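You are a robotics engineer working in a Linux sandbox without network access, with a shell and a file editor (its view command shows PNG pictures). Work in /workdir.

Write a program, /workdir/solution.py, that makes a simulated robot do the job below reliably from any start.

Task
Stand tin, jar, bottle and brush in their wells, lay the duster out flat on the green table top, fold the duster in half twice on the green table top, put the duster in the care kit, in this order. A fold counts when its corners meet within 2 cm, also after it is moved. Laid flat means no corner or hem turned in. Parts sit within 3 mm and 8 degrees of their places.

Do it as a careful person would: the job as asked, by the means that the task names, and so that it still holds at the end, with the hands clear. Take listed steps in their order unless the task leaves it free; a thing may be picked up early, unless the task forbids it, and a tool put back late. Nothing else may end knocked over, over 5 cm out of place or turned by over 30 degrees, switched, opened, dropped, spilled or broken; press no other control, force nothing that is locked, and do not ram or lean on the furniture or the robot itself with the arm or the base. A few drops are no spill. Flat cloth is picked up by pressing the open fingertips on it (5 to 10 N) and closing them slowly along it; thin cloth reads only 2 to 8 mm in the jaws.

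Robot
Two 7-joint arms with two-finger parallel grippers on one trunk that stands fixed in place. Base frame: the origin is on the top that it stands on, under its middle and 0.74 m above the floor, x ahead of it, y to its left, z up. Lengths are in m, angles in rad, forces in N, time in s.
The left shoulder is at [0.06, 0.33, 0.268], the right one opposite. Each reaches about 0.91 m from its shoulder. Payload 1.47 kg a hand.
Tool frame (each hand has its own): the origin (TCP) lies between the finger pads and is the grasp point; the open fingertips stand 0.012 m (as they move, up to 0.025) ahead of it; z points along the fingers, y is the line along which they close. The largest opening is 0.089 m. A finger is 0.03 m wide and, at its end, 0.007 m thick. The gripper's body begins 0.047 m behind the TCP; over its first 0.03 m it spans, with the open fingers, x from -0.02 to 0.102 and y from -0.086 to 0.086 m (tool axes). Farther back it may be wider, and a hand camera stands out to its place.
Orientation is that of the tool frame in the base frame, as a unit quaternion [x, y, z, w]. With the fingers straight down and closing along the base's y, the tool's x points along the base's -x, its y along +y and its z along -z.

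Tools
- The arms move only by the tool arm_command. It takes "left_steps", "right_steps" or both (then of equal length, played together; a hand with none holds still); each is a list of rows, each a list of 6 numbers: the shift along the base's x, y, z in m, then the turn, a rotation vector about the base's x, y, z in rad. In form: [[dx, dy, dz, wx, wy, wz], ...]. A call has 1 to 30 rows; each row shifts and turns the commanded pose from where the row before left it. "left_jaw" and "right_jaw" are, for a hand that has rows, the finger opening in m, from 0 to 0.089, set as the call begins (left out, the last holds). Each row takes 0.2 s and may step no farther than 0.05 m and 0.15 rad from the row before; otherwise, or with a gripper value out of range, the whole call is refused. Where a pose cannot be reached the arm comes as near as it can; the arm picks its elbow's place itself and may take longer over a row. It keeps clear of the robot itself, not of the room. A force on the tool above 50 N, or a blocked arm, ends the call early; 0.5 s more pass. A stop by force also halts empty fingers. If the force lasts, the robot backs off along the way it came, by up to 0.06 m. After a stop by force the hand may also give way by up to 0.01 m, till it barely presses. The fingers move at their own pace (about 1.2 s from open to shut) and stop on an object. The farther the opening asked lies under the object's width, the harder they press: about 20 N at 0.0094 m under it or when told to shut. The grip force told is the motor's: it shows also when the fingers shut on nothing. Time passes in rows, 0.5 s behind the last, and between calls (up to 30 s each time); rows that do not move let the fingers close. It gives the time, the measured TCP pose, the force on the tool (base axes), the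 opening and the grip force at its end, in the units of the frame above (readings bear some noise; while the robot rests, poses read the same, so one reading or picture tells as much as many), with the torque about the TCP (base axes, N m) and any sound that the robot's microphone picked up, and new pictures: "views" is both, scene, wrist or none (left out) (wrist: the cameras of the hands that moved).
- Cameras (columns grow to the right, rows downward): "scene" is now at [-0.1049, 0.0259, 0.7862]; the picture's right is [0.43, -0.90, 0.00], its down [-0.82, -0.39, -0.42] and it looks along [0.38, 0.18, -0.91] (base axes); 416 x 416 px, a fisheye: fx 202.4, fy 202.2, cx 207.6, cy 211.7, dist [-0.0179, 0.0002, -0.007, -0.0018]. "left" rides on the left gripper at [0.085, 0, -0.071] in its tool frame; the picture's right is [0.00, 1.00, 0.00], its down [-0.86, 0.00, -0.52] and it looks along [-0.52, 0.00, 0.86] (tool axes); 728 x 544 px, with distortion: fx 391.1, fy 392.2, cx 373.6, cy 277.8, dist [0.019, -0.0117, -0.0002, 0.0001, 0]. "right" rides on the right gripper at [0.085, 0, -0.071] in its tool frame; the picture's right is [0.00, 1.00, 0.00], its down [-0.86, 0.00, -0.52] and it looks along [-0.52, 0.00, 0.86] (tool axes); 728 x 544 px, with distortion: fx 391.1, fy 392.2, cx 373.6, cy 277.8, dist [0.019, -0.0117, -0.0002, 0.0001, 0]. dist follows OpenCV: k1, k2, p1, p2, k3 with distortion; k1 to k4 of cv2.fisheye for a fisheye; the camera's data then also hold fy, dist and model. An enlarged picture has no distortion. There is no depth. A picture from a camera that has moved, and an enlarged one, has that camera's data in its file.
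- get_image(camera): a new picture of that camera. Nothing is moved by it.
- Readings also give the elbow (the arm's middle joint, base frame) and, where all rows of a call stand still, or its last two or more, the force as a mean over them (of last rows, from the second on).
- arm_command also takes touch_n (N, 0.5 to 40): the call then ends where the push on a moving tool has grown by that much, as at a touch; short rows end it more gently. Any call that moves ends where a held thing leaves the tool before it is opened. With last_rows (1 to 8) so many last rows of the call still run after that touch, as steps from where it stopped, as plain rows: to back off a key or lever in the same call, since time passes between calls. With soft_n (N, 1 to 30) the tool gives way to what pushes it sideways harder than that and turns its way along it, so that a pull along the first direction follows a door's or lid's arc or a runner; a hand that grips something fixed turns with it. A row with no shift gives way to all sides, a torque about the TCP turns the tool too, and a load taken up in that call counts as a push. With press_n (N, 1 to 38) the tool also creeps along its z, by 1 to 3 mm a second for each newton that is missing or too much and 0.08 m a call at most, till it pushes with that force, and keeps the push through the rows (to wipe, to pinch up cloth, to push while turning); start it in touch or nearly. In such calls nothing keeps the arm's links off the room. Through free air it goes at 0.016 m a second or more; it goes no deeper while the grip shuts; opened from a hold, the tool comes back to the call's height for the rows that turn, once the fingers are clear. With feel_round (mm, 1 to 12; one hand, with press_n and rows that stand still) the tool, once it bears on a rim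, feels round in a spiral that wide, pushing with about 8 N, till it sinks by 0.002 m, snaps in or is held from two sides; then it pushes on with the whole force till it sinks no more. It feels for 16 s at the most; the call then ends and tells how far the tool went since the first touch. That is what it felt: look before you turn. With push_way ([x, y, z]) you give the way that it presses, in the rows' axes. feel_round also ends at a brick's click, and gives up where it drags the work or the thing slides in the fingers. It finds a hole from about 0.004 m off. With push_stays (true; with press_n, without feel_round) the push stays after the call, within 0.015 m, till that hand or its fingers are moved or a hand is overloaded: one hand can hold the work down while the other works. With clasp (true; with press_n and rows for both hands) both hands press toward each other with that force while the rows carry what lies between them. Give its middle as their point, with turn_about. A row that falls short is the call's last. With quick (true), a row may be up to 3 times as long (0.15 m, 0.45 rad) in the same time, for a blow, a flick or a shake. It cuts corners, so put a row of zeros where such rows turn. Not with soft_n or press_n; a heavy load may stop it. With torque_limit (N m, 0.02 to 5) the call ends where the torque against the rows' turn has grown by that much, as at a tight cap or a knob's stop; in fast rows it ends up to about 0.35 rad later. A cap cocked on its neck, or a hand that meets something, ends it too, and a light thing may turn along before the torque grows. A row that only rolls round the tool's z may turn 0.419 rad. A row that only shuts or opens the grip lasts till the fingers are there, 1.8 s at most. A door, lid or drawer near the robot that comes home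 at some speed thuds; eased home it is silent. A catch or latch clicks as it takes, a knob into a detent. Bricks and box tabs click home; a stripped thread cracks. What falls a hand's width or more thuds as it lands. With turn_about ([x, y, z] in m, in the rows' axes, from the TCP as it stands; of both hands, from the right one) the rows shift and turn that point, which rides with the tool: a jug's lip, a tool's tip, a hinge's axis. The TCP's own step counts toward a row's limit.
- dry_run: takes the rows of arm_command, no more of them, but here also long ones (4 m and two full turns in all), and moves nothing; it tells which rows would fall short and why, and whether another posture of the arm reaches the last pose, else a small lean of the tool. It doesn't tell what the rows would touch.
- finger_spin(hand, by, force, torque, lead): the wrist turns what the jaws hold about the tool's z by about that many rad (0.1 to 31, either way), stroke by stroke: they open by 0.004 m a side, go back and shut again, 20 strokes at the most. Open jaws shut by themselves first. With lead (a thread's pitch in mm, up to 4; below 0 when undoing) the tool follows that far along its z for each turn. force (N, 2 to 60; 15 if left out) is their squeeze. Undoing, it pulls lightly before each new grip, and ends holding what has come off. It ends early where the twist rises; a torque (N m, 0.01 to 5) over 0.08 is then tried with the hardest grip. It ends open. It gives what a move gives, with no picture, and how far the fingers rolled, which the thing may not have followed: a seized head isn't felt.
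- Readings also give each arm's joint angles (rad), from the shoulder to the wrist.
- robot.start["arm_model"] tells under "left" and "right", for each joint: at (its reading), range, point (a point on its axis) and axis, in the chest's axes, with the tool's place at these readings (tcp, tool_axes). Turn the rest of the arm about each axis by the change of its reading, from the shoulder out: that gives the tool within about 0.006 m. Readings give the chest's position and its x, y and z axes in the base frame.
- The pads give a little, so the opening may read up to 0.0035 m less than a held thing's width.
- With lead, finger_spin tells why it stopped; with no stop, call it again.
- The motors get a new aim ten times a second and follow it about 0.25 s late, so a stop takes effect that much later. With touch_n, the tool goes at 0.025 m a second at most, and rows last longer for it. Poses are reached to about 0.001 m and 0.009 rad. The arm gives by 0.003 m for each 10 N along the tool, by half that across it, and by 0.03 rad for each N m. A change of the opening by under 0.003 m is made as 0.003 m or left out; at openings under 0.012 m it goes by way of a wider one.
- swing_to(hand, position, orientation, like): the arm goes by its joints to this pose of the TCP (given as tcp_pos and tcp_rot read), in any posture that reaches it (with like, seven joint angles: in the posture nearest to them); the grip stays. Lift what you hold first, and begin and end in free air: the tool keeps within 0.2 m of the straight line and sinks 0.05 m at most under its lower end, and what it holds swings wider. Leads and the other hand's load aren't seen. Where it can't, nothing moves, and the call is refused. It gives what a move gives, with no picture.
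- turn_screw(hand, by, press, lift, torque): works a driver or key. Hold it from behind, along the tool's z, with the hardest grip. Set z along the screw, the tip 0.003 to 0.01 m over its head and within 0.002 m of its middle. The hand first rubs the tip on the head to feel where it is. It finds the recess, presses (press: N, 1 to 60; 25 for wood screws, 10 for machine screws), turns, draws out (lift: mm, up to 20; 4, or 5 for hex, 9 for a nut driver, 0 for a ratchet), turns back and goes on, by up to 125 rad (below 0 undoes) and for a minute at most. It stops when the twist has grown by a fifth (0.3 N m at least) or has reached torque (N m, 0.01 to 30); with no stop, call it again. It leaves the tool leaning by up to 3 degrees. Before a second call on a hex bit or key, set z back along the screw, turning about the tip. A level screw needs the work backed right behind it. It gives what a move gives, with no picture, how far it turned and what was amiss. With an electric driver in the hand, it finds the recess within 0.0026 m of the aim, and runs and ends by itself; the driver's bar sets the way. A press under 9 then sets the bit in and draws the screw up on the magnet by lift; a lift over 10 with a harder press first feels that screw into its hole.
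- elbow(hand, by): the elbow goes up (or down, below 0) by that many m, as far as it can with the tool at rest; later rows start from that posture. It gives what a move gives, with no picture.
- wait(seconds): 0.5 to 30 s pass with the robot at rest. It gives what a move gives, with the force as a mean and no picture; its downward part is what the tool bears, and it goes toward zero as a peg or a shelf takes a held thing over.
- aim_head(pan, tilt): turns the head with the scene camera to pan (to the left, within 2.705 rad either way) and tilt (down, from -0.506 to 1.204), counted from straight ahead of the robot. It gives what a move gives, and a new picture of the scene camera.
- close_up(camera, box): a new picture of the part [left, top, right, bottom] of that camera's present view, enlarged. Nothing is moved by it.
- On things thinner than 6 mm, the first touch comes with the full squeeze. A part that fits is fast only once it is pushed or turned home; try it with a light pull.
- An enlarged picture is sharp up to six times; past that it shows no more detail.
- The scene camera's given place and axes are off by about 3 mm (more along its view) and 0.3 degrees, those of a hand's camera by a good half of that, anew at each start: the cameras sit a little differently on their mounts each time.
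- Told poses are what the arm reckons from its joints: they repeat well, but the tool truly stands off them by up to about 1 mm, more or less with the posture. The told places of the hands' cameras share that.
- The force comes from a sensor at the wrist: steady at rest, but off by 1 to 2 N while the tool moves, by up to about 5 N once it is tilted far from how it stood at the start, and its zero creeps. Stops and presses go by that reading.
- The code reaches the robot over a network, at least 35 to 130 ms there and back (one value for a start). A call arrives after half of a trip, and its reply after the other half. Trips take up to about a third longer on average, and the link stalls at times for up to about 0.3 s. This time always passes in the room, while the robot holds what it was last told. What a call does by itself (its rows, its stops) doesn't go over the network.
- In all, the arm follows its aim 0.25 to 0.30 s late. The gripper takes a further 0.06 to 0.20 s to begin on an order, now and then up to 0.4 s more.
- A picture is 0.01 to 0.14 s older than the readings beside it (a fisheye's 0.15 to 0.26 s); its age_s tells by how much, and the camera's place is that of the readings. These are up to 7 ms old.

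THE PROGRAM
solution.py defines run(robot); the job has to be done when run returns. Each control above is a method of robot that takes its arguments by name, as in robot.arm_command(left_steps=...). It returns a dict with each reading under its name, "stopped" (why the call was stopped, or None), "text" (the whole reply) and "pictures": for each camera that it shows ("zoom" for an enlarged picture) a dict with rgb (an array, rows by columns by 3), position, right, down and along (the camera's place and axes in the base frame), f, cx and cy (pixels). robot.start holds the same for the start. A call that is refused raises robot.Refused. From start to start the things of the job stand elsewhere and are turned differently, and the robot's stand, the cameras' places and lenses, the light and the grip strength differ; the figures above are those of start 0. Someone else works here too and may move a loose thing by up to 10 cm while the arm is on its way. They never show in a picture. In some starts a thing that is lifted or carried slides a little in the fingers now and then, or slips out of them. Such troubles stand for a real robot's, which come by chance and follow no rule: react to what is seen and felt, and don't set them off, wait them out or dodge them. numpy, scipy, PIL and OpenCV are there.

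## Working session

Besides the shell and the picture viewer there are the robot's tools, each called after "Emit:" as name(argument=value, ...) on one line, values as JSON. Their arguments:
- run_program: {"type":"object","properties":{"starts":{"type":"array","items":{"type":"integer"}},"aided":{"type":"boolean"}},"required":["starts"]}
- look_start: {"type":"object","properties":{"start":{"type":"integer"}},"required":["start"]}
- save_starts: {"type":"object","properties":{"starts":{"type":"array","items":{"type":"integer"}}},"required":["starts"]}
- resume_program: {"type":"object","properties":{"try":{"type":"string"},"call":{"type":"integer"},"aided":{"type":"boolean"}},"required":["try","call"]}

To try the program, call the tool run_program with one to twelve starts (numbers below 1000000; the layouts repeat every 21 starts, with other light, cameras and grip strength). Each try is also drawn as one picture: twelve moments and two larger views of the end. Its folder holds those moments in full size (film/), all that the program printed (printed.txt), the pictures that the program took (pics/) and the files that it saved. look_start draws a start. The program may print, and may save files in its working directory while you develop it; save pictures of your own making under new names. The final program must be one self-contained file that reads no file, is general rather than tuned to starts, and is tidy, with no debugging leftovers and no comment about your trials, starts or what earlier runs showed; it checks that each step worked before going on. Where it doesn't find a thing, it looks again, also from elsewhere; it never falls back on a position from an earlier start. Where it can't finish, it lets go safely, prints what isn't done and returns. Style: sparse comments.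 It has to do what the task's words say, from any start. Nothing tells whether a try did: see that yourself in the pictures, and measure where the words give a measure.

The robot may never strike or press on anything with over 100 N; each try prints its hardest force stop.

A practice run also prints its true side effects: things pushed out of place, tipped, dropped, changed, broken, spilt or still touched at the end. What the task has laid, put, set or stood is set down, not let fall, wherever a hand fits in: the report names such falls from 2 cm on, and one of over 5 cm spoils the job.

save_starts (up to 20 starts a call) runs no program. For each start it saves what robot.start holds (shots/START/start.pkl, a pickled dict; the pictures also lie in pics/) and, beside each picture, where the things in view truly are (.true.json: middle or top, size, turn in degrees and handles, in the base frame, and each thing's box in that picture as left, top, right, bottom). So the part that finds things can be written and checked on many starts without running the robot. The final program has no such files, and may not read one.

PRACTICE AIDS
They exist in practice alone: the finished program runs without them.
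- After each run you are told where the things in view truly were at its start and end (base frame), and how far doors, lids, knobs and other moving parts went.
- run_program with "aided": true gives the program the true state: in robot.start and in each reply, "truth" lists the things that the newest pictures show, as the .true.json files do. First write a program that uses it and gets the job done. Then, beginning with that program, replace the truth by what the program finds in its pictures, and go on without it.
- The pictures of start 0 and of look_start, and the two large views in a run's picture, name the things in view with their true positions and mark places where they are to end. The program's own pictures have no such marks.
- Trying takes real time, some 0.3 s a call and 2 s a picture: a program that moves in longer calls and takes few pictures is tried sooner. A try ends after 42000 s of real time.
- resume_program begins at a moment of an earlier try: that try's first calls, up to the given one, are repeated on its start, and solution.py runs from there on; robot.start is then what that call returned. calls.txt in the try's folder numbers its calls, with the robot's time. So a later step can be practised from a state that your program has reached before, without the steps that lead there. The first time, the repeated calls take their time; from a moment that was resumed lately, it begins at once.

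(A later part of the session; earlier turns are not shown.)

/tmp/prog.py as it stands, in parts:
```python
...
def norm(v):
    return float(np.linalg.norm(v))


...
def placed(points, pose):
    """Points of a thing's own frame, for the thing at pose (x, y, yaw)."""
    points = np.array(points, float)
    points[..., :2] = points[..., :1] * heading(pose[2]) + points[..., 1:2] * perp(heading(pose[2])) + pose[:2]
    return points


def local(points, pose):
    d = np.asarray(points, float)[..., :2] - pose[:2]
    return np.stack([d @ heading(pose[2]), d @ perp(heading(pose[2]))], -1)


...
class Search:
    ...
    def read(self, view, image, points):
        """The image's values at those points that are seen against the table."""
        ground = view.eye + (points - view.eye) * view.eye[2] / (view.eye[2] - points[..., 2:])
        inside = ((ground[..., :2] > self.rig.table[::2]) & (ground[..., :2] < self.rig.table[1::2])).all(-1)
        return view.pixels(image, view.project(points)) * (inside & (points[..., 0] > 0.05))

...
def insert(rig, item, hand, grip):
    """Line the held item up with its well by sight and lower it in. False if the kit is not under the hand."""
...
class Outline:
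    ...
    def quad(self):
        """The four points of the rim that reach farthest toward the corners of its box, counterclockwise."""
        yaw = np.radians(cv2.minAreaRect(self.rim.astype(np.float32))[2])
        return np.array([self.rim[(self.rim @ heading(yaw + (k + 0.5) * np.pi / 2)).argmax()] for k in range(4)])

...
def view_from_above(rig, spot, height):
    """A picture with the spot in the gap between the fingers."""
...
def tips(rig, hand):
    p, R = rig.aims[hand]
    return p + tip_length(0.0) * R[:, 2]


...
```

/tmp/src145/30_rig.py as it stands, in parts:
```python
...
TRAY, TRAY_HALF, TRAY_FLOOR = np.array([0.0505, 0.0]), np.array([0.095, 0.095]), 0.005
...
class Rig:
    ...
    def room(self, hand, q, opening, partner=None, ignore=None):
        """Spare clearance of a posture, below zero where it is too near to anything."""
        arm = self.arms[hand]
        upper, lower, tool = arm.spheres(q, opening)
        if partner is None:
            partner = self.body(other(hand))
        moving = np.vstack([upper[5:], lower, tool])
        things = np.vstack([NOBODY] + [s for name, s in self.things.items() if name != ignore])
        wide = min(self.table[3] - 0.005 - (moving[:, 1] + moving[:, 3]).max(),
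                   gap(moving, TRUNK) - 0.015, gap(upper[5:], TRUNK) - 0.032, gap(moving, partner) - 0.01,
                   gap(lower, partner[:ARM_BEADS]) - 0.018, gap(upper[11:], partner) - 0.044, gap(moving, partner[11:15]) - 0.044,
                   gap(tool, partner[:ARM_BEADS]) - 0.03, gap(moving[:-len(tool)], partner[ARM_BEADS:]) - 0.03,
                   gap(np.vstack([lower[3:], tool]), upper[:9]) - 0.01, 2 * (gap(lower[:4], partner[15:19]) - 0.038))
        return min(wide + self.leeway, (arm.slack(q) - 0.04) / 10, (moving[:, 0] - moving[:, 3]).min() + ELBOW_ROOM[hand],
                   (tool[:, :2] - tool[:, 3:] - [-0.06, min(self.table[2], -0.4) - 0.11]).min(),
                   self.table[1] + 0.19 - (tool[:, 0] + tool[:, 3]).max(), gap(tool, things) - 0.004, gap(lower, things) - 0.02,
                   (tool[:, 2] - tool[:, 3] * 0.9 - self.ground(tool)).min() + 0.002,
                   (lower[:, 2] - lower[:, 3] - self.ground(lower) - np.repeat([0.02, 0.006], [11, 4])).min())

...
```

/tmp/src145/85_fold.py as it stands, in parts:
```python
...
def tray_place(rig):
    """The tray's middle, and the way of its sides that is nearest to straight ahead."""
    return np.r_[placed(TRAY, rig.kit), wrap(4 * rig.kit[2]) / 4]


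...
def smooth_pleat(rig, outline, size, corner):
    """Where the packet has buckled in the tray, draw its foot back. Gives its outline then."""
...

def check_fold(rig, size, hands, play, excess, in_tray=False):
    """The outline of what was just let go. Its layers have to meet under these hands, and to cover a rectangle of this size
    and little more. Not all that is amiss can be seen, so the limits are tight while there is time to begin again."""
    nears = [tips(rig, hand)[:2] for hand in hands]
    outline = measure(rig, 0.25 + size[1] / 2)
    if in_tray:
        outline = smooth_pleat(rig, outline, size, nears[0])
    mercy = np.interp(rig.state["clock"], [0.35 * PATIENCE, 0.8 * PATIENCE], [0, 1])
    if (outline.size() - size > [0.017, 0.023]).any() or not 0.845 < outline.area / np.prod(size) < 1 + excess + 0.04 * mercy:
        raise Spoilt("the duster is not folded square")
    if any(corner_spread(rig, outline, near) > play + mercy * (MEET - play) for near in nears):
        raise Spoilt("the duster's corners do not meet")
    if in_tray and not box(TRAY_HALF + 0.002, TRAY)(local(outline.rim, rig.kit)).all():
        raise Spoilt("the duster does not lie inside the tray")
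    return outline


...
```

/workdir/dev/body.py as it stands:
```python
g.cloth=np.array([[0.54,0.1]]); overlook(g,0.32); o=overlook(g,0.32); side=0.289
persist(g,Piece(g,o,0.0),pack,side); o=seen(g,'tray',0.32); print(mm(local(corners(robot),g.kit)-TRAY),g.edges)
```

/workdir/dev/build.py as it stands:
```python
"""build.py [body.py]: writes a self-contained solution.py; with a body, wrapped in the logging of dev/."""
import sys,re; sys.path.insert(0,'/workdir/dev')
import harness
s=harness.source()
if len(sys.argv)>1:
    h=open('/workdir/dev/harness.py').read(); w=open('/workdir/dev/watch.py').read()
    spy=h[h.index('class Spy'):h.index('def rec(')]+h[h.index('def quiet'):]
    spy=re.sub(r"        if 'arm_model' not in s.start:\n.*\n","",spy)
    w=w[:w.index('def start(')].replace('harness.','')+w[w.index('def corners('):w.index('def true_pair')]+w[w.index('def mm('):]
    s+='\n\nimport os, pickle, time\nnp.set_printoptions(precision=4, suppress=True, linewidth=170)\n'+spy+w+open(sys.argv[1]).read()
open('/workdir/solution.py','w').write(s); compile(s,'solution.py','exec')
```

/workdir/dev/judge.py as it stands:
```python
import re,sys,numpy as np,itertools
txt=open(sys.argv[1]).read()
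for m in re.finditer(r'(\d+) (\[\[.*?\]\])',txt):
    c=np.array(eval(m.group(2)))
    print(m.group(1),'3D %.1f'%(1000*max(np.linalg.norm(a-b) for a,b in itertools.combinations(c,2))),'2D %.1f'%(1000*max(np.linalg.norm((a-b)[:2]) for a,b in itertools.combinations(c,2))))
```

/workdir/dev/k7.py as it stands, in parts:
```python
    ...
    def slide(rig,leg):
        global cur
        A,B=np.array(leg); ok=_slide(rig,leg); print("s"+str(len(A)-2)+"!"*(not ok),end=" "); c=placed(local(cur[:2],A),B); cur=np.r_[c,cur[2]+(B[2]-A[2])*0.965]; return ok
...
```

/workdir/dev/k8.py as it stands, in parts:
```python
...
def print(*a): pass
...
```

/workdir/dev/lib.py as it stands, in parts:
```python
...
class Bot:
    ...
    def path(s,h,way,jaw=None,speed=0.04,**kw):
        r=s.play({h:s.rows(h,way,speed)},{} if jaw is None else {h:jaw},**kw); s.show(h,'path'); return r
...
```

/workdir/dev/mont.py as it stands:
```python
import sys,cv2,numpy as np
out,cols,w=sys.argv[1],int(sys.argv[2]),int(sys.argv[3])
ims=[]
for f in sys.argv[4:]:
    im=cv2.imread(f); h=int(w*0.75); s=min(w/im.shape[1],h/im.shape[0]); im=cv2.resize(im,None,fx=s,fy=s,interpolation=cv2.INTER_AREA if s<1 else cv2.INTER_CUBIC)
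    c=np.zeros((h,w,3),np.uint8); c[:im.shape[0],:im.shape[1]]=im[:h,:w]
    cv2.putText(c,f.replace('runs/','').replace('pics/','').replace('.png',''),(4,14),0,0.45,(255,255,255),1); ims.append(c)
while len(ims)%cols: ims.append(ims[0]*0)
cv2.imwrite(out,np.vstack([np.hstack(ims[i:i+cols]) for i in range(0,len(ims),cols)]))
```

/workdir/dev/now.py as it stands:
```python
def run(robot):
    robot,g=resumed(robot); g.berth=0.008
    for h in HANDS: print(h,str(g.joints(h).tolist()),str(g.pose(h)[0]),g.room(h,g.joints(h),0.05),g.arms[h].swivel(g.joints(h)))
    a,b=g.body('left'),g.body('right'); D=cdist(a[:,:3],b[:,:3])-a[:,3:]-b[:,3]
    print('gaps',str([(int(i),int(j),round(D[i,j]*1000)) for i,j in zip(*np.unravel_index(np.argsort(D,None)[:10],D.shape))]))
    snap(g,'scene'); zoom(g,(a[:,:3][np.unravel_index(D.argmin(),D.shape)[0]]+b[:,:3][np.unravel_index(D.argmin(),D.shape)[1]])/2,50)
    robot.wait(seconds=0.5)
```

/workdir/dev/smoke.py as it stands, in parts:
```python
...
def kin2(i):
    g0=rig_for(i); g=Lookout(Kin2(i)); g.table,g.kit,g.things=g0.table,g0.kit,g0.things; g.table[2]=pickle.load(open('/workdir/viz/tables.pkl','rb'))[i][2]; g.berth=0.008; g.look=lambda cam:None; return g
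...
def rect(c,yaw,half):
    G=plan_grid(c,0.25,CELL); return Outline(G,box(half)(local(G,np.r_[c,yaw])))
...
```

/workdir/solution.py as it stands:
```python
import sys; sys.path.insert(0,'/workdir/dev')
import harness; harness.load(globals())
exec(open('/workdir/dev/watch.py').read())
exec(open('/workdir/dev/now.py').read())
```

```bash
cd /workdir && nproc && python - <<'EOF'
import sys; sys.path.insert(0,'dev')
from sub import sub
import os
f=lambda n:n if False else n
def rep(path,a,b):
    s=open(path).read(); assert s.count(a)==1,(path,a,s.count(a)); open(path,'w').write(s.replace(a,b))
rep('src/30_rig.py',"""gap(np.vstack([lower[3:], tool]), upper[:9]) - 0.01, 2 * (gap(lower[:4], partner[15:19]) - 0.038))""",
"""gap(np.vstack([lower[3:], tool]), upper[:9]) - 0.01,
                   2 * (gap(lower[:4], partner[15:19]) - 0.038), 2 * (gap(upper[12:13], partner[17:18]) - 0.06))""")
rep('src/85_fold.py','''def check_fold(''','''def pat(rig, outline, near):
    """Press the open corners down, as they may stay up where the fingers left them. Gives the outline then."""
    place = tray_place(rig)
    corner = local(min(outline.quad(), key=lambda point: norm(point - near)), place)
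    spot = np.sign(corner) * (np.minimum(np.abs(corner), TRAY_HALF - 0.012) - [0.018, 0.055])
    return overlook(rig, 0.25 + SIDE / 4) if slide(rig, [at(placed(spot, place), place[2])] * 2, quarters=(0, 2)) else outline


def check_fold(''')
rep('src/85_fold.py','''        outline = smooth_pleat(rig, outline, size, nears[0])
''','''        outline = pat(rig, smooth_pleat(rig, outline, size, nears[0]), nears[0])
''')
EOF
cat > dev/k13.py <<'EOF'
exec(open('/workdir/dev/k9.py').read().split("\nfor i in map")[0])
def overlook(*a): return 'looked'
for i in map(int,sys.argv[1:]):
    R=[]
    for way in (1,-1):
      for off in (0.0,0.02):
        g=kin2(i); g.berth=0.008; log=[]; P=tray_place(g); o=rect(placed([way*off,-off],P),P[2],np.array([0.072,0.072])); view_from_above(g,o.centre,0.32)
        try: ok=pat(g,o,placed([0.07*way,-0.1],P))=='looked'
        except Retry as e: ok=e
        R.append(f"{ok} {log} "+(str((local(tips(g,'left' if log[0][1]=='l' else 'right'),P)*1000).round()) if log else ''))
    print(i,' | '.join(R),flush=True)
EOF
export OMP_NUM_THREADS=1 OPENBLAS_NUM_THREADS=1
time (seq 0 20 | timeout 100 xargs -P 8 -n 3 python dev/k13.py | sort -n)
time (seq 0 20 | timeout 200 xargs -P 8 -n 1 python dev/k9.py | sort -n)
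time (seq 0 20 | timeout 250 xargs -P 8 -n 1 sh -c 'python dev/k7.py $0 > /tmp/k7_$0.txt 2>&1'); cat /tmp/k7_?.txt /tmp/k7_??.txt
```

```text
2
0 True ['1l0'] [ 58. -14.] | True ['1l0'] [ 69. -28.] | True ['1l0'] [-50. -15.] | True ['1r0'] [-65. -28.]
1 True ['1l0'] [ 54. -16.] | True ['1l0'] [ 67. -28.] | True ['1l0'] [-52. -16.] | True ['1l0'] [-65. -28.]
2 True ['1l0'] [ 56. -15.] | True ['1l0'] [ 68. -28.] | True ['1l0'] [-52. -16.] | True ['1l0'] [-64. -28.]
3 True ['1l0'] [ 58. -15.] | True ['1l0'] [ 69. -28.] | True ['1r0'] [-52. -16.] | True ['1r0'] [-65. -28.]
4 True ['1l0'] [ 56. -15.] | True ['1l0'] [ 68. -28.] | True ['1l0'] [-51. -16.] | True ['1l0'] [-63. -28.]
5 True ['1l0'] [ 54. -15.] | True ['1l0'] [ 67. -28.] | True ['1l0'] [-53. -15.] | True ['1l0'] [-65. -28.]
6 True ['1l0'] [ 56. -15.] | True ['1l0'] [ 68. -28.] | True ['1l0'] [-51. -16.] | True ['1l0'] [-64. -28.]
7 True ['1r0'] [ 53. -15.] | True ['1r0'] [ 65. -28.] | True ['1r0'] [-53. -16.] | True ['1r0'] [-66. -28.]
8 True ['1l0'] [ 52. -16.] | True ['1l0'] [ 66. -28.] | True ['1l0'] [-53. -15.] | True ['1l0'] [-65. -28.]
9 True ['1l0'] [ 55. -15.] | True ['1l0'] [ 68. -28.] | True ['1l0'] [-51. -15.] | True ['1l0'] [-64. -28.]
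10 True ['1r0'] [ 53. -16.] | True ['1r0'] [ 65. -28.] | True ['1r0'] [-55. -16.] | True ['1r0'] [-67. -28.]
11 True ['1l0'] [ 56. -16.] | True ['1l0'] [ 69. -28.] | True ['1l0'] [-51. -16.] | True ['1r0'] [-66. -28.]
12 True ['1l0'] [ 55. -15.] | True ['1l0'] [ 67. -28.] | True ['1l0'] [-52. -16.] | True ['1l0'] [-65. -28.]
13 True ['1l0'] [ 56. -16.] | True ['1l0'] [ 69. -28.] | True ['1l0'] [-50. -16.] | True ['1r0'] [-66. -28.]
14 True ['1l0'] [ 55. -16.] | True ['1l0'] [ 67. -28.] | True ['1l0'] [-53. -15.] | True ['1l0'] [-64. -28.]
15 True ['1l0'] [ 56. -15.] | True ['1l0'] [ 68. -28.] | True ['1l0'] [-52. -16.] | True ['1l0'] [-64. -28.]
16 True ['1l0'] [ 54. -16.] | True ['1l0'] [ 67. -28.] | True ['1l0'] [-52. -15.] | True ['1l0'] [-65. -28.]
17 True ['1l0'] [ 54. -16.] | True ['1l0'] [ 67. -28.] | True ['1l0'] [-53. -15.] | True ['1l0'] [-65. -28.]
18 True ['1l0'] [ 55. -16.] | True ['1l0'] [ 68. -28.] | True ['1l0'] [-52. -16.] | True ['1l0'] [-64. -28.]
19 True ['1l0'] [ 53. -15.] | True ['1l0'] [ 65. -28.] | True ['1l0'] [-52. -16.] | True ['1l0'] [-65. -28.]
20 True ['1l0'] [ 55. -14.] | True ['1l0'] [ 68. -28.] | True ['1l0'] [-51. -15.] | True ['1l0'] [-63. -28.]
0 3l0r0 10s | 3l0r0 17s | 3l0r0 17s | 4l0r0 25s
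1 3l0r0 13s | 3l0r0 19s | 3l0r0 20s | 4l0r0 24s
2 3l0r0 12s | 3l0r0 15s | 3l0r0 28s | 4l0r0 21s
3 3l0r0 9s | 3l0r0 16s | 3l0r0 18s | 4l0r0 27s
4 3l0r0 13s | 3l0r0 22s | 3l0r0 19s | 4l0r0 29s
5 3l0r0 11s | 3l0r0 17s | 3l0r0 22s | 4l0r0 26s
6 3l0r0 9s | 3l0r0 16s | 3l0r0 16s | 4l0r0 28s
7 3l0r0 11s | 3l0r0 16s | 3l0r0 25s | 4l0r0 21s
8 3l0r0 12s | 3l0r0 17s | 3l0r0 18s | 4l0r0 25s
9 3l0r0 10s | 3l0r0 16s | 3l0r0 17s | 4l0r0 23s
10 3l0r0 10s | 3l0r0 16s | 3l0r0 16s | 4l0r0 24s
11 3l0r0 11s | 3l0r0 18s | 3l0r0 15s | 4l0r0 25s
12 3l0r0 15s | 3l0r0 20s | 3l0r0 21s | 4l0r0 27s
13 3l0r0 11s | 3l0r0 16s | 3l0r0 20s | 4l0r0 27s
14 3l0r0 12s | 3l0r0 17s | 3l0r0 17s | 4l0r0 30s
15 3l0r0 10s | 3l0r0 18s | 3l0r0 20s | 4l0r0 30s
16 3l0r0 13s | 3l0r0 14s | 3l0r0 13s | 4l0r0 16s
17 3l0r0 13s | 3l0r0 14s | 3l0r0 14s | 4l0r0 15s
s2 0 F1 s1 s1 F2 s1 packed 99 5 130
s2 2 F1 s1 s1 F2 s1 packed 101 4 245
s2 3 F1 s1 s1 F2 s1 packed 95 3 143
s2 4 F1 s1 s1 F2 s1 packed 102 5 136
s2 5 F1 s1 s1 F2 s1 packed 119 6 172
s2 6 F1 s1 s1 F2 s1 packed 124 5 218
real	0m46.632s
user	1m26.811s
sys	0m1.227s

real	3m20.041s
user	4m58.528s
sys	0m1.770s

real	4m10.017s
user	4m19.499s
sys	0m0.651s
```

```bash
cd /workdir && pkill -f "dev/k[0-9]*.py"; python dev/build.py && python dev/dead.py && diff /tmp/solution145.py solution.py
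```

```text
unused []
tin_edges {'eye'}
undefined top y
undefined top z
longest 153 lines 2685
342c342,343
<                    gap(np.vstack([lower[3:], tool]), upper[:9]) - 0.01, 2 * (gap(lower[:4], partner[15:19]) - 0.038))
---
>                    gap(np.vstack([lower[3:], tool]), upper[:9]) - 0.01,
>                    2 * (gap(lower[:4], partner[15:19]) - 0.038), 2 * (gap(upper[12:13], partner[17:18]) - 0.06))
2606a2608,2615
> def pat(rig, outline, near):
>     """Press the open corners down, as they may stay up where the fingers left them. Gives the outline then."""
>     place = tray_place(rig)
>     corner = local(min(outline.quad(), key=lambda point: norm(point - near)), place)
>     spot = np.sign(corner) * (np.minimum(np.abs(corner), TRAY_HALF - 0.012) - [0.018, 0.055])
>     return overlook(rig, 0.25 + SIDE / 4) if slide(rig, [at(placed(spot, place), place[2])] * 2, quarters=(0, 2)) else outline
> 
> 
2613c2622
<         outline = smooth_pleat(rig, outline, size, nears[0])
---
>         outline = pat(rig, smooth_pleat(rig, outline, size, nears[0]), nears[0])
```

Emit:
run_program(starts=[243,244,245,246,247,248,249,250,251,252,253,254])

```text
start 243: the program ran to its end; ended at 1508 s after 752 calls; force stops 0; side effects: none; picture: runs/151_start243/film.png
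truly, at the start (base frame, m): care kit middle [0.468, -0.172, 0.015], turned 94.0 degrees; horsehair brush middle [0.261, -0.095, 0.018], turned 71.0 degrees; balm tin middle [0.3, -0.279, 0.014], turned -51.0 degrees; wax jar middle [0.187, -0.272, 0.021], turned 11.0 degrees; lotion bottle middle [0.178, -0.173, 0.042], turned -151.0 degrees; duster middle [0.333, 0.225, 0.018], its own corners [[0.403, 0.132, 0.001], [0.329, 0.204, 0.001], [0.205, 0.277, 0.001], [0.397, 0.263, 0.004]], 27% lying open; green table top top [0.25, 0.012, 0.0], turned 0.0 degrees; care kit top [0.464, -0.121, 0.005], turned 94.0 degrees
truly, at the end (base frame, m): care kit middle [0.468, -0.172, 0.015], turned 94.0 degrees; horsehair brush middle [0.474, -0.27, 0.03], turned -176.0 degrees; balm tin middle [0.536, -0.254, 0.026], turned -59.0 degrees; wax jar middle [0.41, -0.253, 0.033], turned -11.0 degrees; lotion bottle middle [0.411, -0.298, 0.054], turned -93.0 degrees; duster middle [0.479, -0.132, 0.012], its own corners [[0.536, -0.205, 0.017], [0.534, -0.195, 0.02], [0.541, -0.19, 0.01], [0.539, -0.195, 0.013]], 24% lying open; green table top top [0.25, 0.012, 0.0], turned 0.0 degrees; care kit top [0.464, -0.121, 0.005], turned 94.0 degrees
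the jar slipped from the fingers
the brush is not between the fingers
the hands cannot get at the duster's corners
the duster's corners are not between the fingers

start 244: the program ran to its end; ended at 1785 s after 812 calls; force stops 0; side effects: none; picture: runs/151_start244/film.png
truly, at the start (base frame, m): care kit middle [0.456, -0.263, 0.015], turned 93.0 degrees; horsehair brush middle [0.165, -0.086, 0.018], turned 117.0 degrees; balm tin middle [0.27, -0.079, 0.014], turned -59.0 degrees; wax jar middle [0.279, -0.286, 0.021], turned -133.0 degrees; lotion bottle middle [0.084, -0.22, 0.042], turned -50.0 degrees; duster middle [0.314, 0.17, 0.018], its own corners [[0.331, 0.046, 0.001], [0.356, 0.149, 0.001], [0.231, 0.278, 0.001], [0.355, 0.153, 0.052]], 20% lying open; green table top top [0.25, 0.012, 0.0], turned 0.0 degrees; care kit top [0.454, -0.212, 0.005], turned 93.0 degrees
truly, at the end (base frame, m): care kit middle [0.456, -0.263, 0.015], turned 93.0 degrees; horsehair brush middle [0.46, -0.36, 0.03], turned -177.0 degrees; balm tin middle [0.523, -0.346, 0.026], turned -107.0 degrees; wax jar middle [0.396, -0.341, 0.033], turned -142.0 degrees; lotion bottle middle [0.397, -0.388, 0.054], turned 144.0 degrees; duster middle [0.462, -0.217, 0.011], its own corners [[0.529, -0.283, 0.006], [0.523, -0.278, 0.006], [0.524, -0.284, 0.012], [0.523, -0.287, 0.009]], 26% lying open; green table top top [0.25, 0.012, 0.0], turned 0.0 degrees; care kit top [0.454, -0.212, 0.005], turned 93.0 degrees
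the brush is not between the fingers
the hands cannot get at the duster's corners
the duster's corners are not between the fingers

start 245: the program ran to its end; ended at 2496 s after 1201 calls; force stops 0; side effects: none; picture: runs/151_start245/film.png
truly, at the start (base frame, m): care kit middle [0.435, -0.212, 0.015], turned 91.0 degrees; horsehair brush middle [0.19, -0.388, 0.018], turned -165.0 degrees; balm tin middle [0.16, -0.226, 0.014], turned -104.0 degrees; wax jar middle [0.247, -0.213, 0.021], turned -155.0 degrees; lotion bottle middle [0.183, -0.063, 0.042], turned 6.0 degrees; duster middle [0.306, 0.128, 0.019], its own corners [[0.357, 0.024, 0.001], [0.313, 0.124, 0.001], [0.197, 0.202, 0.001], [0.363, 0.125, 0.011]], 20% lying open; green table top top [0.25, 0.012, 0.0], turned 0.0 degrees; care kit top [0.433, -0.161, 0.005], turned 91.0 degrees
truly, at the end (base frame, m): care kit middle [0.435, -0.212, 0.015], turned 91.0 degrees; horsehair brush middle [0.436, -0.31, 0.03], turned 2.0 degrees; balm tin middle [0.499, -0.297, 0.026], turned -150.0 degrees; wax jar middle [0.373, -0.29, 0.033], turned 175.0 degrees; lotion bottle middle [0.372, -0.336, 0.054], turned -132.0 degrees; duster middle [0.439, -0.162, 0.01], its own corners [[0.496, -0.23, 0.017], [0.478, -0.219, 0.007], [0.491, -0.238, 0.006], [0.497, -0.229, 0.016]], 25% lying open; green table top top [0.25, 0.012, 0.0], turned 0.0 degrees; care kit top [0.433, -0.161, 0.005], turned 91.0 degrees
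the duster got rumpled

start 246: the program ran to its end; ended at 1841 s after 875 calls; force stops 0; side effects: none; picture: runs/151_start246/film.png
truly, at the start (base frame, m): care kit middle [0.455, -0.209, 0.015], turned 94.0 degrees; horsehair brush middle [0.102, -0.126, 0.018], turned 158.0 degrees; balm tin middle [0.241, -0.061, 0.014], turned 33.0 degrees; wax jar middle [0.287, -0.323, 0.021], turned 18.0 degrees; lotion bottle middle [0.32, 0.023, 0.042], turned 74.0 degrees; duster middle [0.377, 0.273, 0.019], its own corners [[0.44, 0.18, 0.001], [0.4, 0.276, 0.001], [0.257, 0.327, 0.001], [0.434, 0.281, 0.014]], 20% lying open; green table top top [0.25, 0.062, 0.0], turned 0.0 degrees; care kit top [0.451, -0.159, 0.005], turned 94.0 degrees
truly, at the end (base frame, m): care kit middle [0.455, -0.209, 0.015], turned 95.0 degrees; horsehair brush middle [0.461, -0.307, 0.03], turned 5.0 degrees; balm tin middle [0.524, -0.29, 0.026], turned -20.0 degrees; wax jar middle [0.398, -0.291, 0.033], turned 20.0 degrees; lotion bottle middle [0.399, -0.337, 0.054], turned -65.0 degrees; duster middle [0.448, -0.163, 0.011], its own corners [[0.507, -0.222, 0.016], [0.504, -0.207, 0.013], [0.504, -0.237, 0.018], [0.504, -0.223, 0.017]], 24% lying open; green table top top [0.25, 0.062, 0.0], turned 0.0 degrees; care kit top [0.451, -0.159, 0.005], turned 95.0 degrees
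the duster's corners do not meet

start 247: the program ran to its end; ended at 4685 s after 2235 calls; force stops 0; side effects: none; picture: runs/151_start247/film.png
truly, at the start (base frame, m): care kit middle [0.451, -0.192, 0.015], turned 84.0 degrees; horsehair brush middle [0.165, -0.037, 0.018], turned 119.0 degrees; balm tin middle [0.278, -0.083, 0.014], turned 81.0 degrees; lotion bottle middle [0.278, -0.332, 0.042], turned -31.0 degrees; duster middle [0.397, 0.154, 0.02], its own corners [[0.402, 0.036, 0.005], [0.391, 0.132, 0.001], [0.311, 0.21, 0.005], [0.424, 0.094, 0.047]], 21% lying open; green table top top [0.25, 0.012, 0.0], turned 0.0 degrees; care kit top [0.457, -0.142, 0.005], turned 84.0 degrees
truly, at the end (base frame, m): care kit middle [0.451, -0.192, 0.015], turned 84.0 degrees; horsehair brush middle [0.44, -0.291, 0.03], turned 174.0 degrees; balm tin middle [0.504, -0.285, 0.026], turned 27.0 degrees; wax jar middle [0.38, -0.261, 0.033], turned -91.0 degrees; lotion bottle middle [0.373, -0.307, 0.054], turned 37.0 degrees; duster middle [0.461, -0.138, 0.011], its own corners [[0.523, -0.215, 0.012], [0.514, -0.216, 0.008], [0.523, -0.198, 0.02], [0.523, -0.203, 0.016]], 24% lying open; green table top top [0.25, 0.012, 0.0], turned 0.0 degrees; care kit top [0.457, -0.142, 0.005], turned 84.0 degrees
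the brush slipped from the fingers
the duster's corners are not between the fingers
the duster's corners do not meet
the duster's corners do not meet
the duster's corners are not between the fingers
the duster does not lie inside the tray
the duster's corners are not between the fingers
the duster's corners are not between the fingers

start 248: the program ran to its end; ended at 1473 s after 715 calls; force stops 0; side effects: none; picture: runs/151_start248/film.png
truly, at the start (base frame, m): care kit middle [0.416, -0.205, 0.015], turned 92.0 degrees; horsehair brush middle [0.056, -0.107, 0.018], turned 77.0 degrees; balm tin middle [0.203, -0.079, 0.014], turned 105.0 degrees; wax jar middle [0.242, -0.354, 0.021], turned -44.0 degrees; lotion bottle middle [0.248, -0.211, 0.042], turned -70.0 degrees; duster middle [0.313, 0.234, 0.021], its own corners [[0.342, 0.13, 0.001], [0.343, 0.225, 0.001], [0.241, 0.312, 0.001], [0.347, 0.207, 0.04]], 18% lying open; green table top top [0.2, 0.062, 0.0], turned 0.0 degrees; care kit top [0.415, -0.155, 0.005], turned 92.0 degrees
truly, at the end (base frame, m): care kit middle [0.416, -0.205, 0.015], turned 92.0 degrees; horsehair brush middle [0.418, -0.304, 0.03], turned -178.0 degrees; balm tin middle [0.481, -0.29, 0.026], turned 81.0 degrees; wax jar middle [0.355, -0.284, 0.033], turned -69.0 degrees; lotion bottle middle [0.354, -0.331, 0.054], turned 172.0 degrees; duster middle [0.428, -0.159, 0.009], its own corners [[0.5, -0.224, 0.006], [0.497, -0.225, 0.006], [0.497, -0.223, 0.008], [0.496, -0.219, 0.011]], 26% lying open; green table top top [0.2, 0.062, 0.0], turned 0.0 degrees; care kit top [0.415, -0.155, 0.005], turned 92.0 degrees
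the tin is not where it was
the tin is not where it was
the tin is not where it was
the tin is not where it was
the brush slipped from the fingers
the brush is not in sight
the duster's corners are not between the fingers

start 249: the program ran to its end; ended at 1017 s after 528 calls; force stops 0; side effects: none; picture: runs/151_start249/film.png
truly, at the start (base frame, m): care kit middle [0.469, -0.193, 0.015], turned 93.0 degrees; horsehair brush middle [0.145, -0.204, 0.018], turned 128.0 degrees; balm tin middle [0.3, 0.002, 0.014], turned -175.0 degrees; wax jar middle [0.29, -0.12, 0.021], turned 0.0 degrees; lotion bottle middle [0.232, -0.288, 0.042], turned 171.0 degrees; duster middle [0.361, 0.215, 0.019], its own corners [[0.406, 0.109, 0.001], [0.37, 0.203, 0.001], [0.263, 0.298, 0.001], [0.387, 0.195, 0.035]], 20% lying open; green table top top [0.25, 0.012, 0.0], turned 0.0 degrees; care kit top [0.466, -0.142, 0.005], turned 93.0 degrees
truly, at the end (base frame, m): care kit middle [0.469, -0.193, 0.015], turned 93.0 degrees; horsehair brush middle [0.472, -0.291, 0.03], turned -177.0 degrees; balm tin middle [0.535, -0.276, 0.026], turned 133.0 degrees; wax jar middle [0.409, -0.272, 0.033], turned -54.0 degrees; lotion bottle middle [0.409, -0.318, 0.054], turned 71.0 degrees; duster middle [0.477, -0.157, 0.013], its own corners [[0.538, -0.223, 0.007], [0.539, -0.212, 0.01], [0.541, -0.221, 0.006], [0.542, -0.216, 0.008]], 24% lying open; green table top top [0.25, 0.012, 0.0], turned 0.0 degrees; care kit top [0.466, -0.142, 0.005], turned 93.0 degrees
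the jar is not between the fingers
the brush slipped from the fingers

start 250: the program ran to its end; ended at 1274 s after 623 calls; force stops 0; side effects: none; picture: runs/151_start250/film.png
truly, at the start (base frame, m): care kit middle [0.36, -0.107, 0.015], turned 89.0 degrees; horsehair brush middle [0.258, -0.338, 0.018], turned -15.0 degrees; balm tin middle [0.168, -0.026, 0.014], turned -109.0 degrees; wax jar middle [0.357, -0.313, 0.021], turned 19.0 degrees; lotion bottle middle [0.049, -0.231, 0.042], turned 32.0 degrees; duster middle [0.296, 0.181, 0.02], its own corners [[0.314, 0.057, 0.003], [0.33, 0.171, 0.001], [0.196, 0.26, 0.001], [0.356, 0.162, 0.026]], 21% lying open; green table top top [0.2, 0.062, 0.0], turned 0.0 degrees; care kit top [0.361, -0.056, 0.005], turned 89.0 degrees
truly, at the end (base frame, m): care kit middle [0.361, -0.107, 0.015], turned 89.0 degrees; horsehair brush middle [0.359, -0.206, 0.03], turned 179.0 degrees; balm tin middle [0.422, -0.195, 0.026], turned 145.0 degrees; wax jar middle [0.296, -0.183, 0.033], turned 15.0 degrees; lotion bottle middle [0.293, -0.229, 0.054], turned -8.0 degrees; duster middle [0.372, -0.063, 0.009], its own corners [[0.427, -0.133, 0.011], [0.443, -0.13, 0.006], [0.431, -0.133, 0.008], [0.428, -0.133, 0.01]], 26% lying open; green table top top [0.2, 0.062, 0.0], turned 0.0 degrees; care kit top [0.361, -0.057, 0.005], turned 89.0 degrees
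the brush is not between the fingers
the arms cannot make that move

start 251: the program ran to its end; ended at 1477 s after 723 calls; force stops 0; side effects: none; picture: runs/151_start251/film.png
truly, at the start (base frame, m): care kit middle [0.439, -0.25, 0.015], turned 90.0 degrees; horsehair brush middle [0.227, -0.175, 0.018], turned 78.0 degrees; balm tin middle [0.085, -0.199, 0.014], turned 5.0 degrees; wax jar middle [0.181, -0.094, 0.021], turned -176.0 degrees; lotion bottle middle [0.257, -0.353, 0.042], turned -114.0 degrees; duster middle [0.387, 0.139, 0.017], its own corners [[0.413, 0.011, 0.009], [0.415, 0.134, 0.001], [0.278, 0.179, 0.001], [0.46, 0.147, 0.001]], 25% lying open; green table top top [0.25, 0.012, 0.0], turned 0.0 degrees; care kit top [0.439, -0.2, 0.005], turned 90.0 degrees
truly, at the end (base frame, m): care kit middle [0.439, -0.25, 0.015], turned 90.0 degrees; horsehair brush middle [0.438, -0.348, 0.03], turned 180.0 degrees; balm tin middle [0.501, -0.337, 0.026], turned -30.0 degrees; wax jar middle [0.375, -0.326, 0.033], turned 136.0 degrees; lotion bottle middle [0.373, -0.373, 0.054], turned 167.0 degrees; duster middle [0.448, -0.197, 0.012], its own corners [[0.509, -0.267, 0.008], [0.497, -0.272, 0.01], [0.502, -0.272, 0.013], [0.5, -0.27, 0.014]], 24% lying open; green table top top [0.25, 0.012, 0.0], turned 0.0 degrees; care kit top [0.439, -0.2, 0.005], turned 90.0 degrees
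the tin slipped from the fingers
the duster's corners do not meet

start 252: the program ran to its end; ended at 899 s after 471 calls; force stops 0; side effects: none; picture: runs/151_start252/film.png
truly, at the start (base frame, m): care kit middle [0.475, -0.272, 0.015], turned 90.0 degrees; horsehair brush middle [0.245, -0.115, 0.018], turned 24.0 degrees; balm tin middle [0.222, 0.001, 0.014], turned -157.0 degrees; wax jar middle [0.261, -0.302, 0.021], turned -78.0 degrees; lotion bottle middle [0.315, -0.152, 0.042], turned -2.0 degrees; duster middle [0.33, 0.166, 0.022], its own corners [[0.363, 0.05, 0.003], [0.333, 0.152, 0.001], [0.224, 0.227, 0.001], [0.368, 0.131, 0.039]], 19% lying open; green table top top [0.25, 0.012, 0.0], turned 0.0 degrees; care kit top [0.475, -0.221, 0.005], turned 90.0 degrees
truly, at the end (base frame, m): care kit middle [0.475, -0.272, 0.015], turned 90.0 degrees; horsehair brush middle [0.473, -0.37, 0.03], turned 0.0 degrees; balm tin middle [0.537, -0.358, 0.026], turned 139.0 degrees; wax jar middle [0.411, -0.348, 0.033], turned -71.0 degrees; lotion bottle middle [0.408, -0.395, 0.054], turned -132.0 degrees; duster middle [0.484, -0.229, 0.012], its own corners [[0.533, -0.308, 0.013], [0.544, -0.301, 0.006], [0.541, -0.298, 0.006], [0.535, -0.299, 0.012]], 25% lying open; green table top top [0.25, 0.012, 0.0], turned 0.0 degrees; care kit top [0.475, -0.221, 0.005], turned 90.0 degrees
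the jar slipped from the fingers
the jar is not between the fingers
the jar slipped from the fingers

start 253: the program ran to its end; ended at 1447 s after 703 calls; force stops 0; side effects: none; picture: runs/151_start253/film.png
truly, at the start (base frame, m): care kit middle [0.402, -0.195, 0.015], turned 93.0 degrees; horsehair brush middle [0.241, -0.336, 0.018], turned 10.0 degrees; balm tin middle [0.185, -0.089, 0.014], turned 56.0 degrees; wax jar middle [0.176, -0.27, 0.021], turned 160.0 degrees; lotion bottle middle [0.192, -0.184, 0.042], turned -40.0 degrees; duster middle [0.291, 0.143, 0.018], its own corners [[0.34, 0.034, 0.001], [0.328, 0.132, 0.005], [0.19, 0.223, 0.001], [0.312, 0.133, 0.045]], 19% lying open; green table top top [0.2, 0.062, 0.0], turned 0.0 degrees; care kit top [0.399, -0.145, 0.005], turned 93.0 degrees
truly, at the end (base frame, m): care kit middle [0.402, -0.195, 0.015], turned 93.0 degrees; horsehair brush middle [0.406, -0.294, 0.03], turned -177.0 degrees; balm tin middle [0.469, -0.278, 0.026], turned -4.0 degrees; wax jar middle [0.343, -0.275, 0.033], turned 119.0 degrees; lotion bottle middle [0.343, -0.322, 0.054], turned -175.0 degrees; duster middle [0.409, -0.147, 0.01], its own corners [[0.457, -0.228, 0.008], [0.464, -0.22, 0.006], [0.458, -0.221, 0.016], [0.455, -0.225, 0.009]], 25% lying open; green table top top [0.2, 0.062, 0.0], turned 0.0 degrees; care kit top [0.399, -0.145, 0.005], turned 93.0 degrees
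the duster's corners are not between the fingers

start 254: the program ran to its end; ended at 2567 s after 1166 calls; force stops 0; side effects: none; picture: runs/151_start254/film.png
truly, at the start (base frame, m): care kit middle [0.446, -0.211, 0.015], turned 89.0 degrees; horsehair brush middle [0.196, -0.072, 0.018], turned -155.0 degrees; balm tin middle [0.058, -0.196, 0.014], turned 173.0 degrees; lotion bottle middle [0.296, -0.381, 0.042], turned 95.0 degrees; duster middle [0.375, 0.19, 0.02], its own corners [[0.407, 0.06, 0.001], [0.388, 0.19, 0.001], [0.276, 0.295, 0.001], [0.43, 0.174, 0.021]], 20% lying open; green table top top [0.25, 0.012, 0.0], turned 0.0 degrees; care kit top [0.447, -0.161, 0.005], turned 89.0 degrees
truly, at the end (base frame, m): care kit middle [0.447, -0.211, 0.015], turned 88.0 degrees; horsehair brush middle [0.443, -0.31, 0.03], turned 178.0 degrees; balm tin middle [0.506, -0.299, 0.026], turned 132.0 degrees; wax jar middle [0.38, -0.286, 0.033], turned 107.0 degrees; lotion bottle middle [0.377, -0.332, 0.054], turned -165.0 degrees; duster middle [0.443, -0.169, 0.01], its own corners [[0.502, -0.241, 0.015], [0.496, -0.24, 0.006], [0.504, -0.242, 0.009], [0.498, -0.243, 0.008]], 24% lying open; green table top top [0.25, 0.012, 0.0], turned 0.0 degrees; care kit top [0.448, -0.161, 0.005], turned 88.0 degrees
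the jar is not between the fingers
the jar is not between the fingers
the brush slipped from the fingers
the arms cannot make that move
the duster's corners do not meet
```

```bash
cd /workdir && cat > /tmp/r151.txt <<'EOF'
243 [[0.536, -0.205, 0.017], [0.534, -0.195, 0.02], [0.541, -0.19, 0.01], [0.539, -0.195, 0.013]]
244 [[0.529, -0.283, 0.006], [0.523, -0.278, 0.006], [0.524, -0.284, 0.012], [0.523, -0.287, 0.009]]
245 [[0.496, -0.23, 0.017], [0.478, -0.219, 0.007], [0.491, -0.238, 0.006], [0.497, -0.229, 0.016]]
246 [[0.507, -0.222, 0.016], [0.504, -0.207, 0.013], [0.504, -0.237, 0.018], [0.504, -0.223, 0.017]]
247 [[0.523, -0.215, 0.012], [0.514, -0.216, 0.008], [0.523, -0.198, 0.02], [0.523, -0.203, 0.016]]
248 [[0.5, -0.224, 0.006], [0.497, -0.225, 0.006], [0.497, -0.223, 0.008], [0.496, -0.219, 0.011]]
249 [[0.538, -0.223, 0.007], [0.539, -0.212, 0.01], [0.541, -0.221, 0.006], [0.542, -0.216, 0.008]]
250 [[0.427, -0.133, 0.011], [0.443, -0.13, 0.006], [0.431, -0.133, 0.008], [0.428, -0.133, 0.01]]
251 [[0.509, -0.267, 0.008], [0.497, -0.272, 0.01], [0.502, -0.272, 0.013], [0.5, -0.27, 0.014]]
252 [[0.533, -0.308, 0.013], [0.544, -0.301, 0.006], [0.541, -0.298, 0.006], [0.535, -0.299, 0.012]]
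253 [[0.457, -0.228, 0.008], [0.464, -0.22, 0.006], [0.458, -0.221, 0.016], [0.455, -0.225, 0.009]]
254 [[0.502, -0.241, 0.015], [0.496, -0.24, 0.006], [0.504, -0.242, 0.009], [0.498, -0.243, 0.008]]
EOF
python dev/judge.py /tmp/r151.txt; cmp solution.py runs/151_start243/solution.py && echo same
fs=""; for s in 245 246 247; do P=runs/151_start$s/pics; z=($(ls $P | grep zoom.png | sort -n | tail -4)); for f in ${z[@]}; do fs="$fs $P/$f"; done; done; python dev/mont.py /tmp/m.png 4 480 $fs
fs=""; for s in 243 244 245 246 247 248 249 250 251 252 253 254; do f=$(ls runs/151_start$s/pics/ | grep left.png | sort -n | tail -1); fs="$fs runs/151_start$s/pics/$f"; done; python dev/mont.py /tmp/m2.png 4 480 $fs
```

```text
243 3D 17.3 2D 15.8
244 3D 9.5 2D 9.0
245 3D 23.3 2D 23.0
246 3D 30.4 2D 30.0
247 3D 23.4 2D 20.1
248 3D 8.1 2D 6.4
249 3D 11.4 2D 11.0
250 3D 17.0 2D 16.3
251 3D 13.2 2D 13.0
252 3D 14.8 2D 13.0
253 3D 11.7 2D 10.6
254 3D 10.9 2D 8.2
same
```

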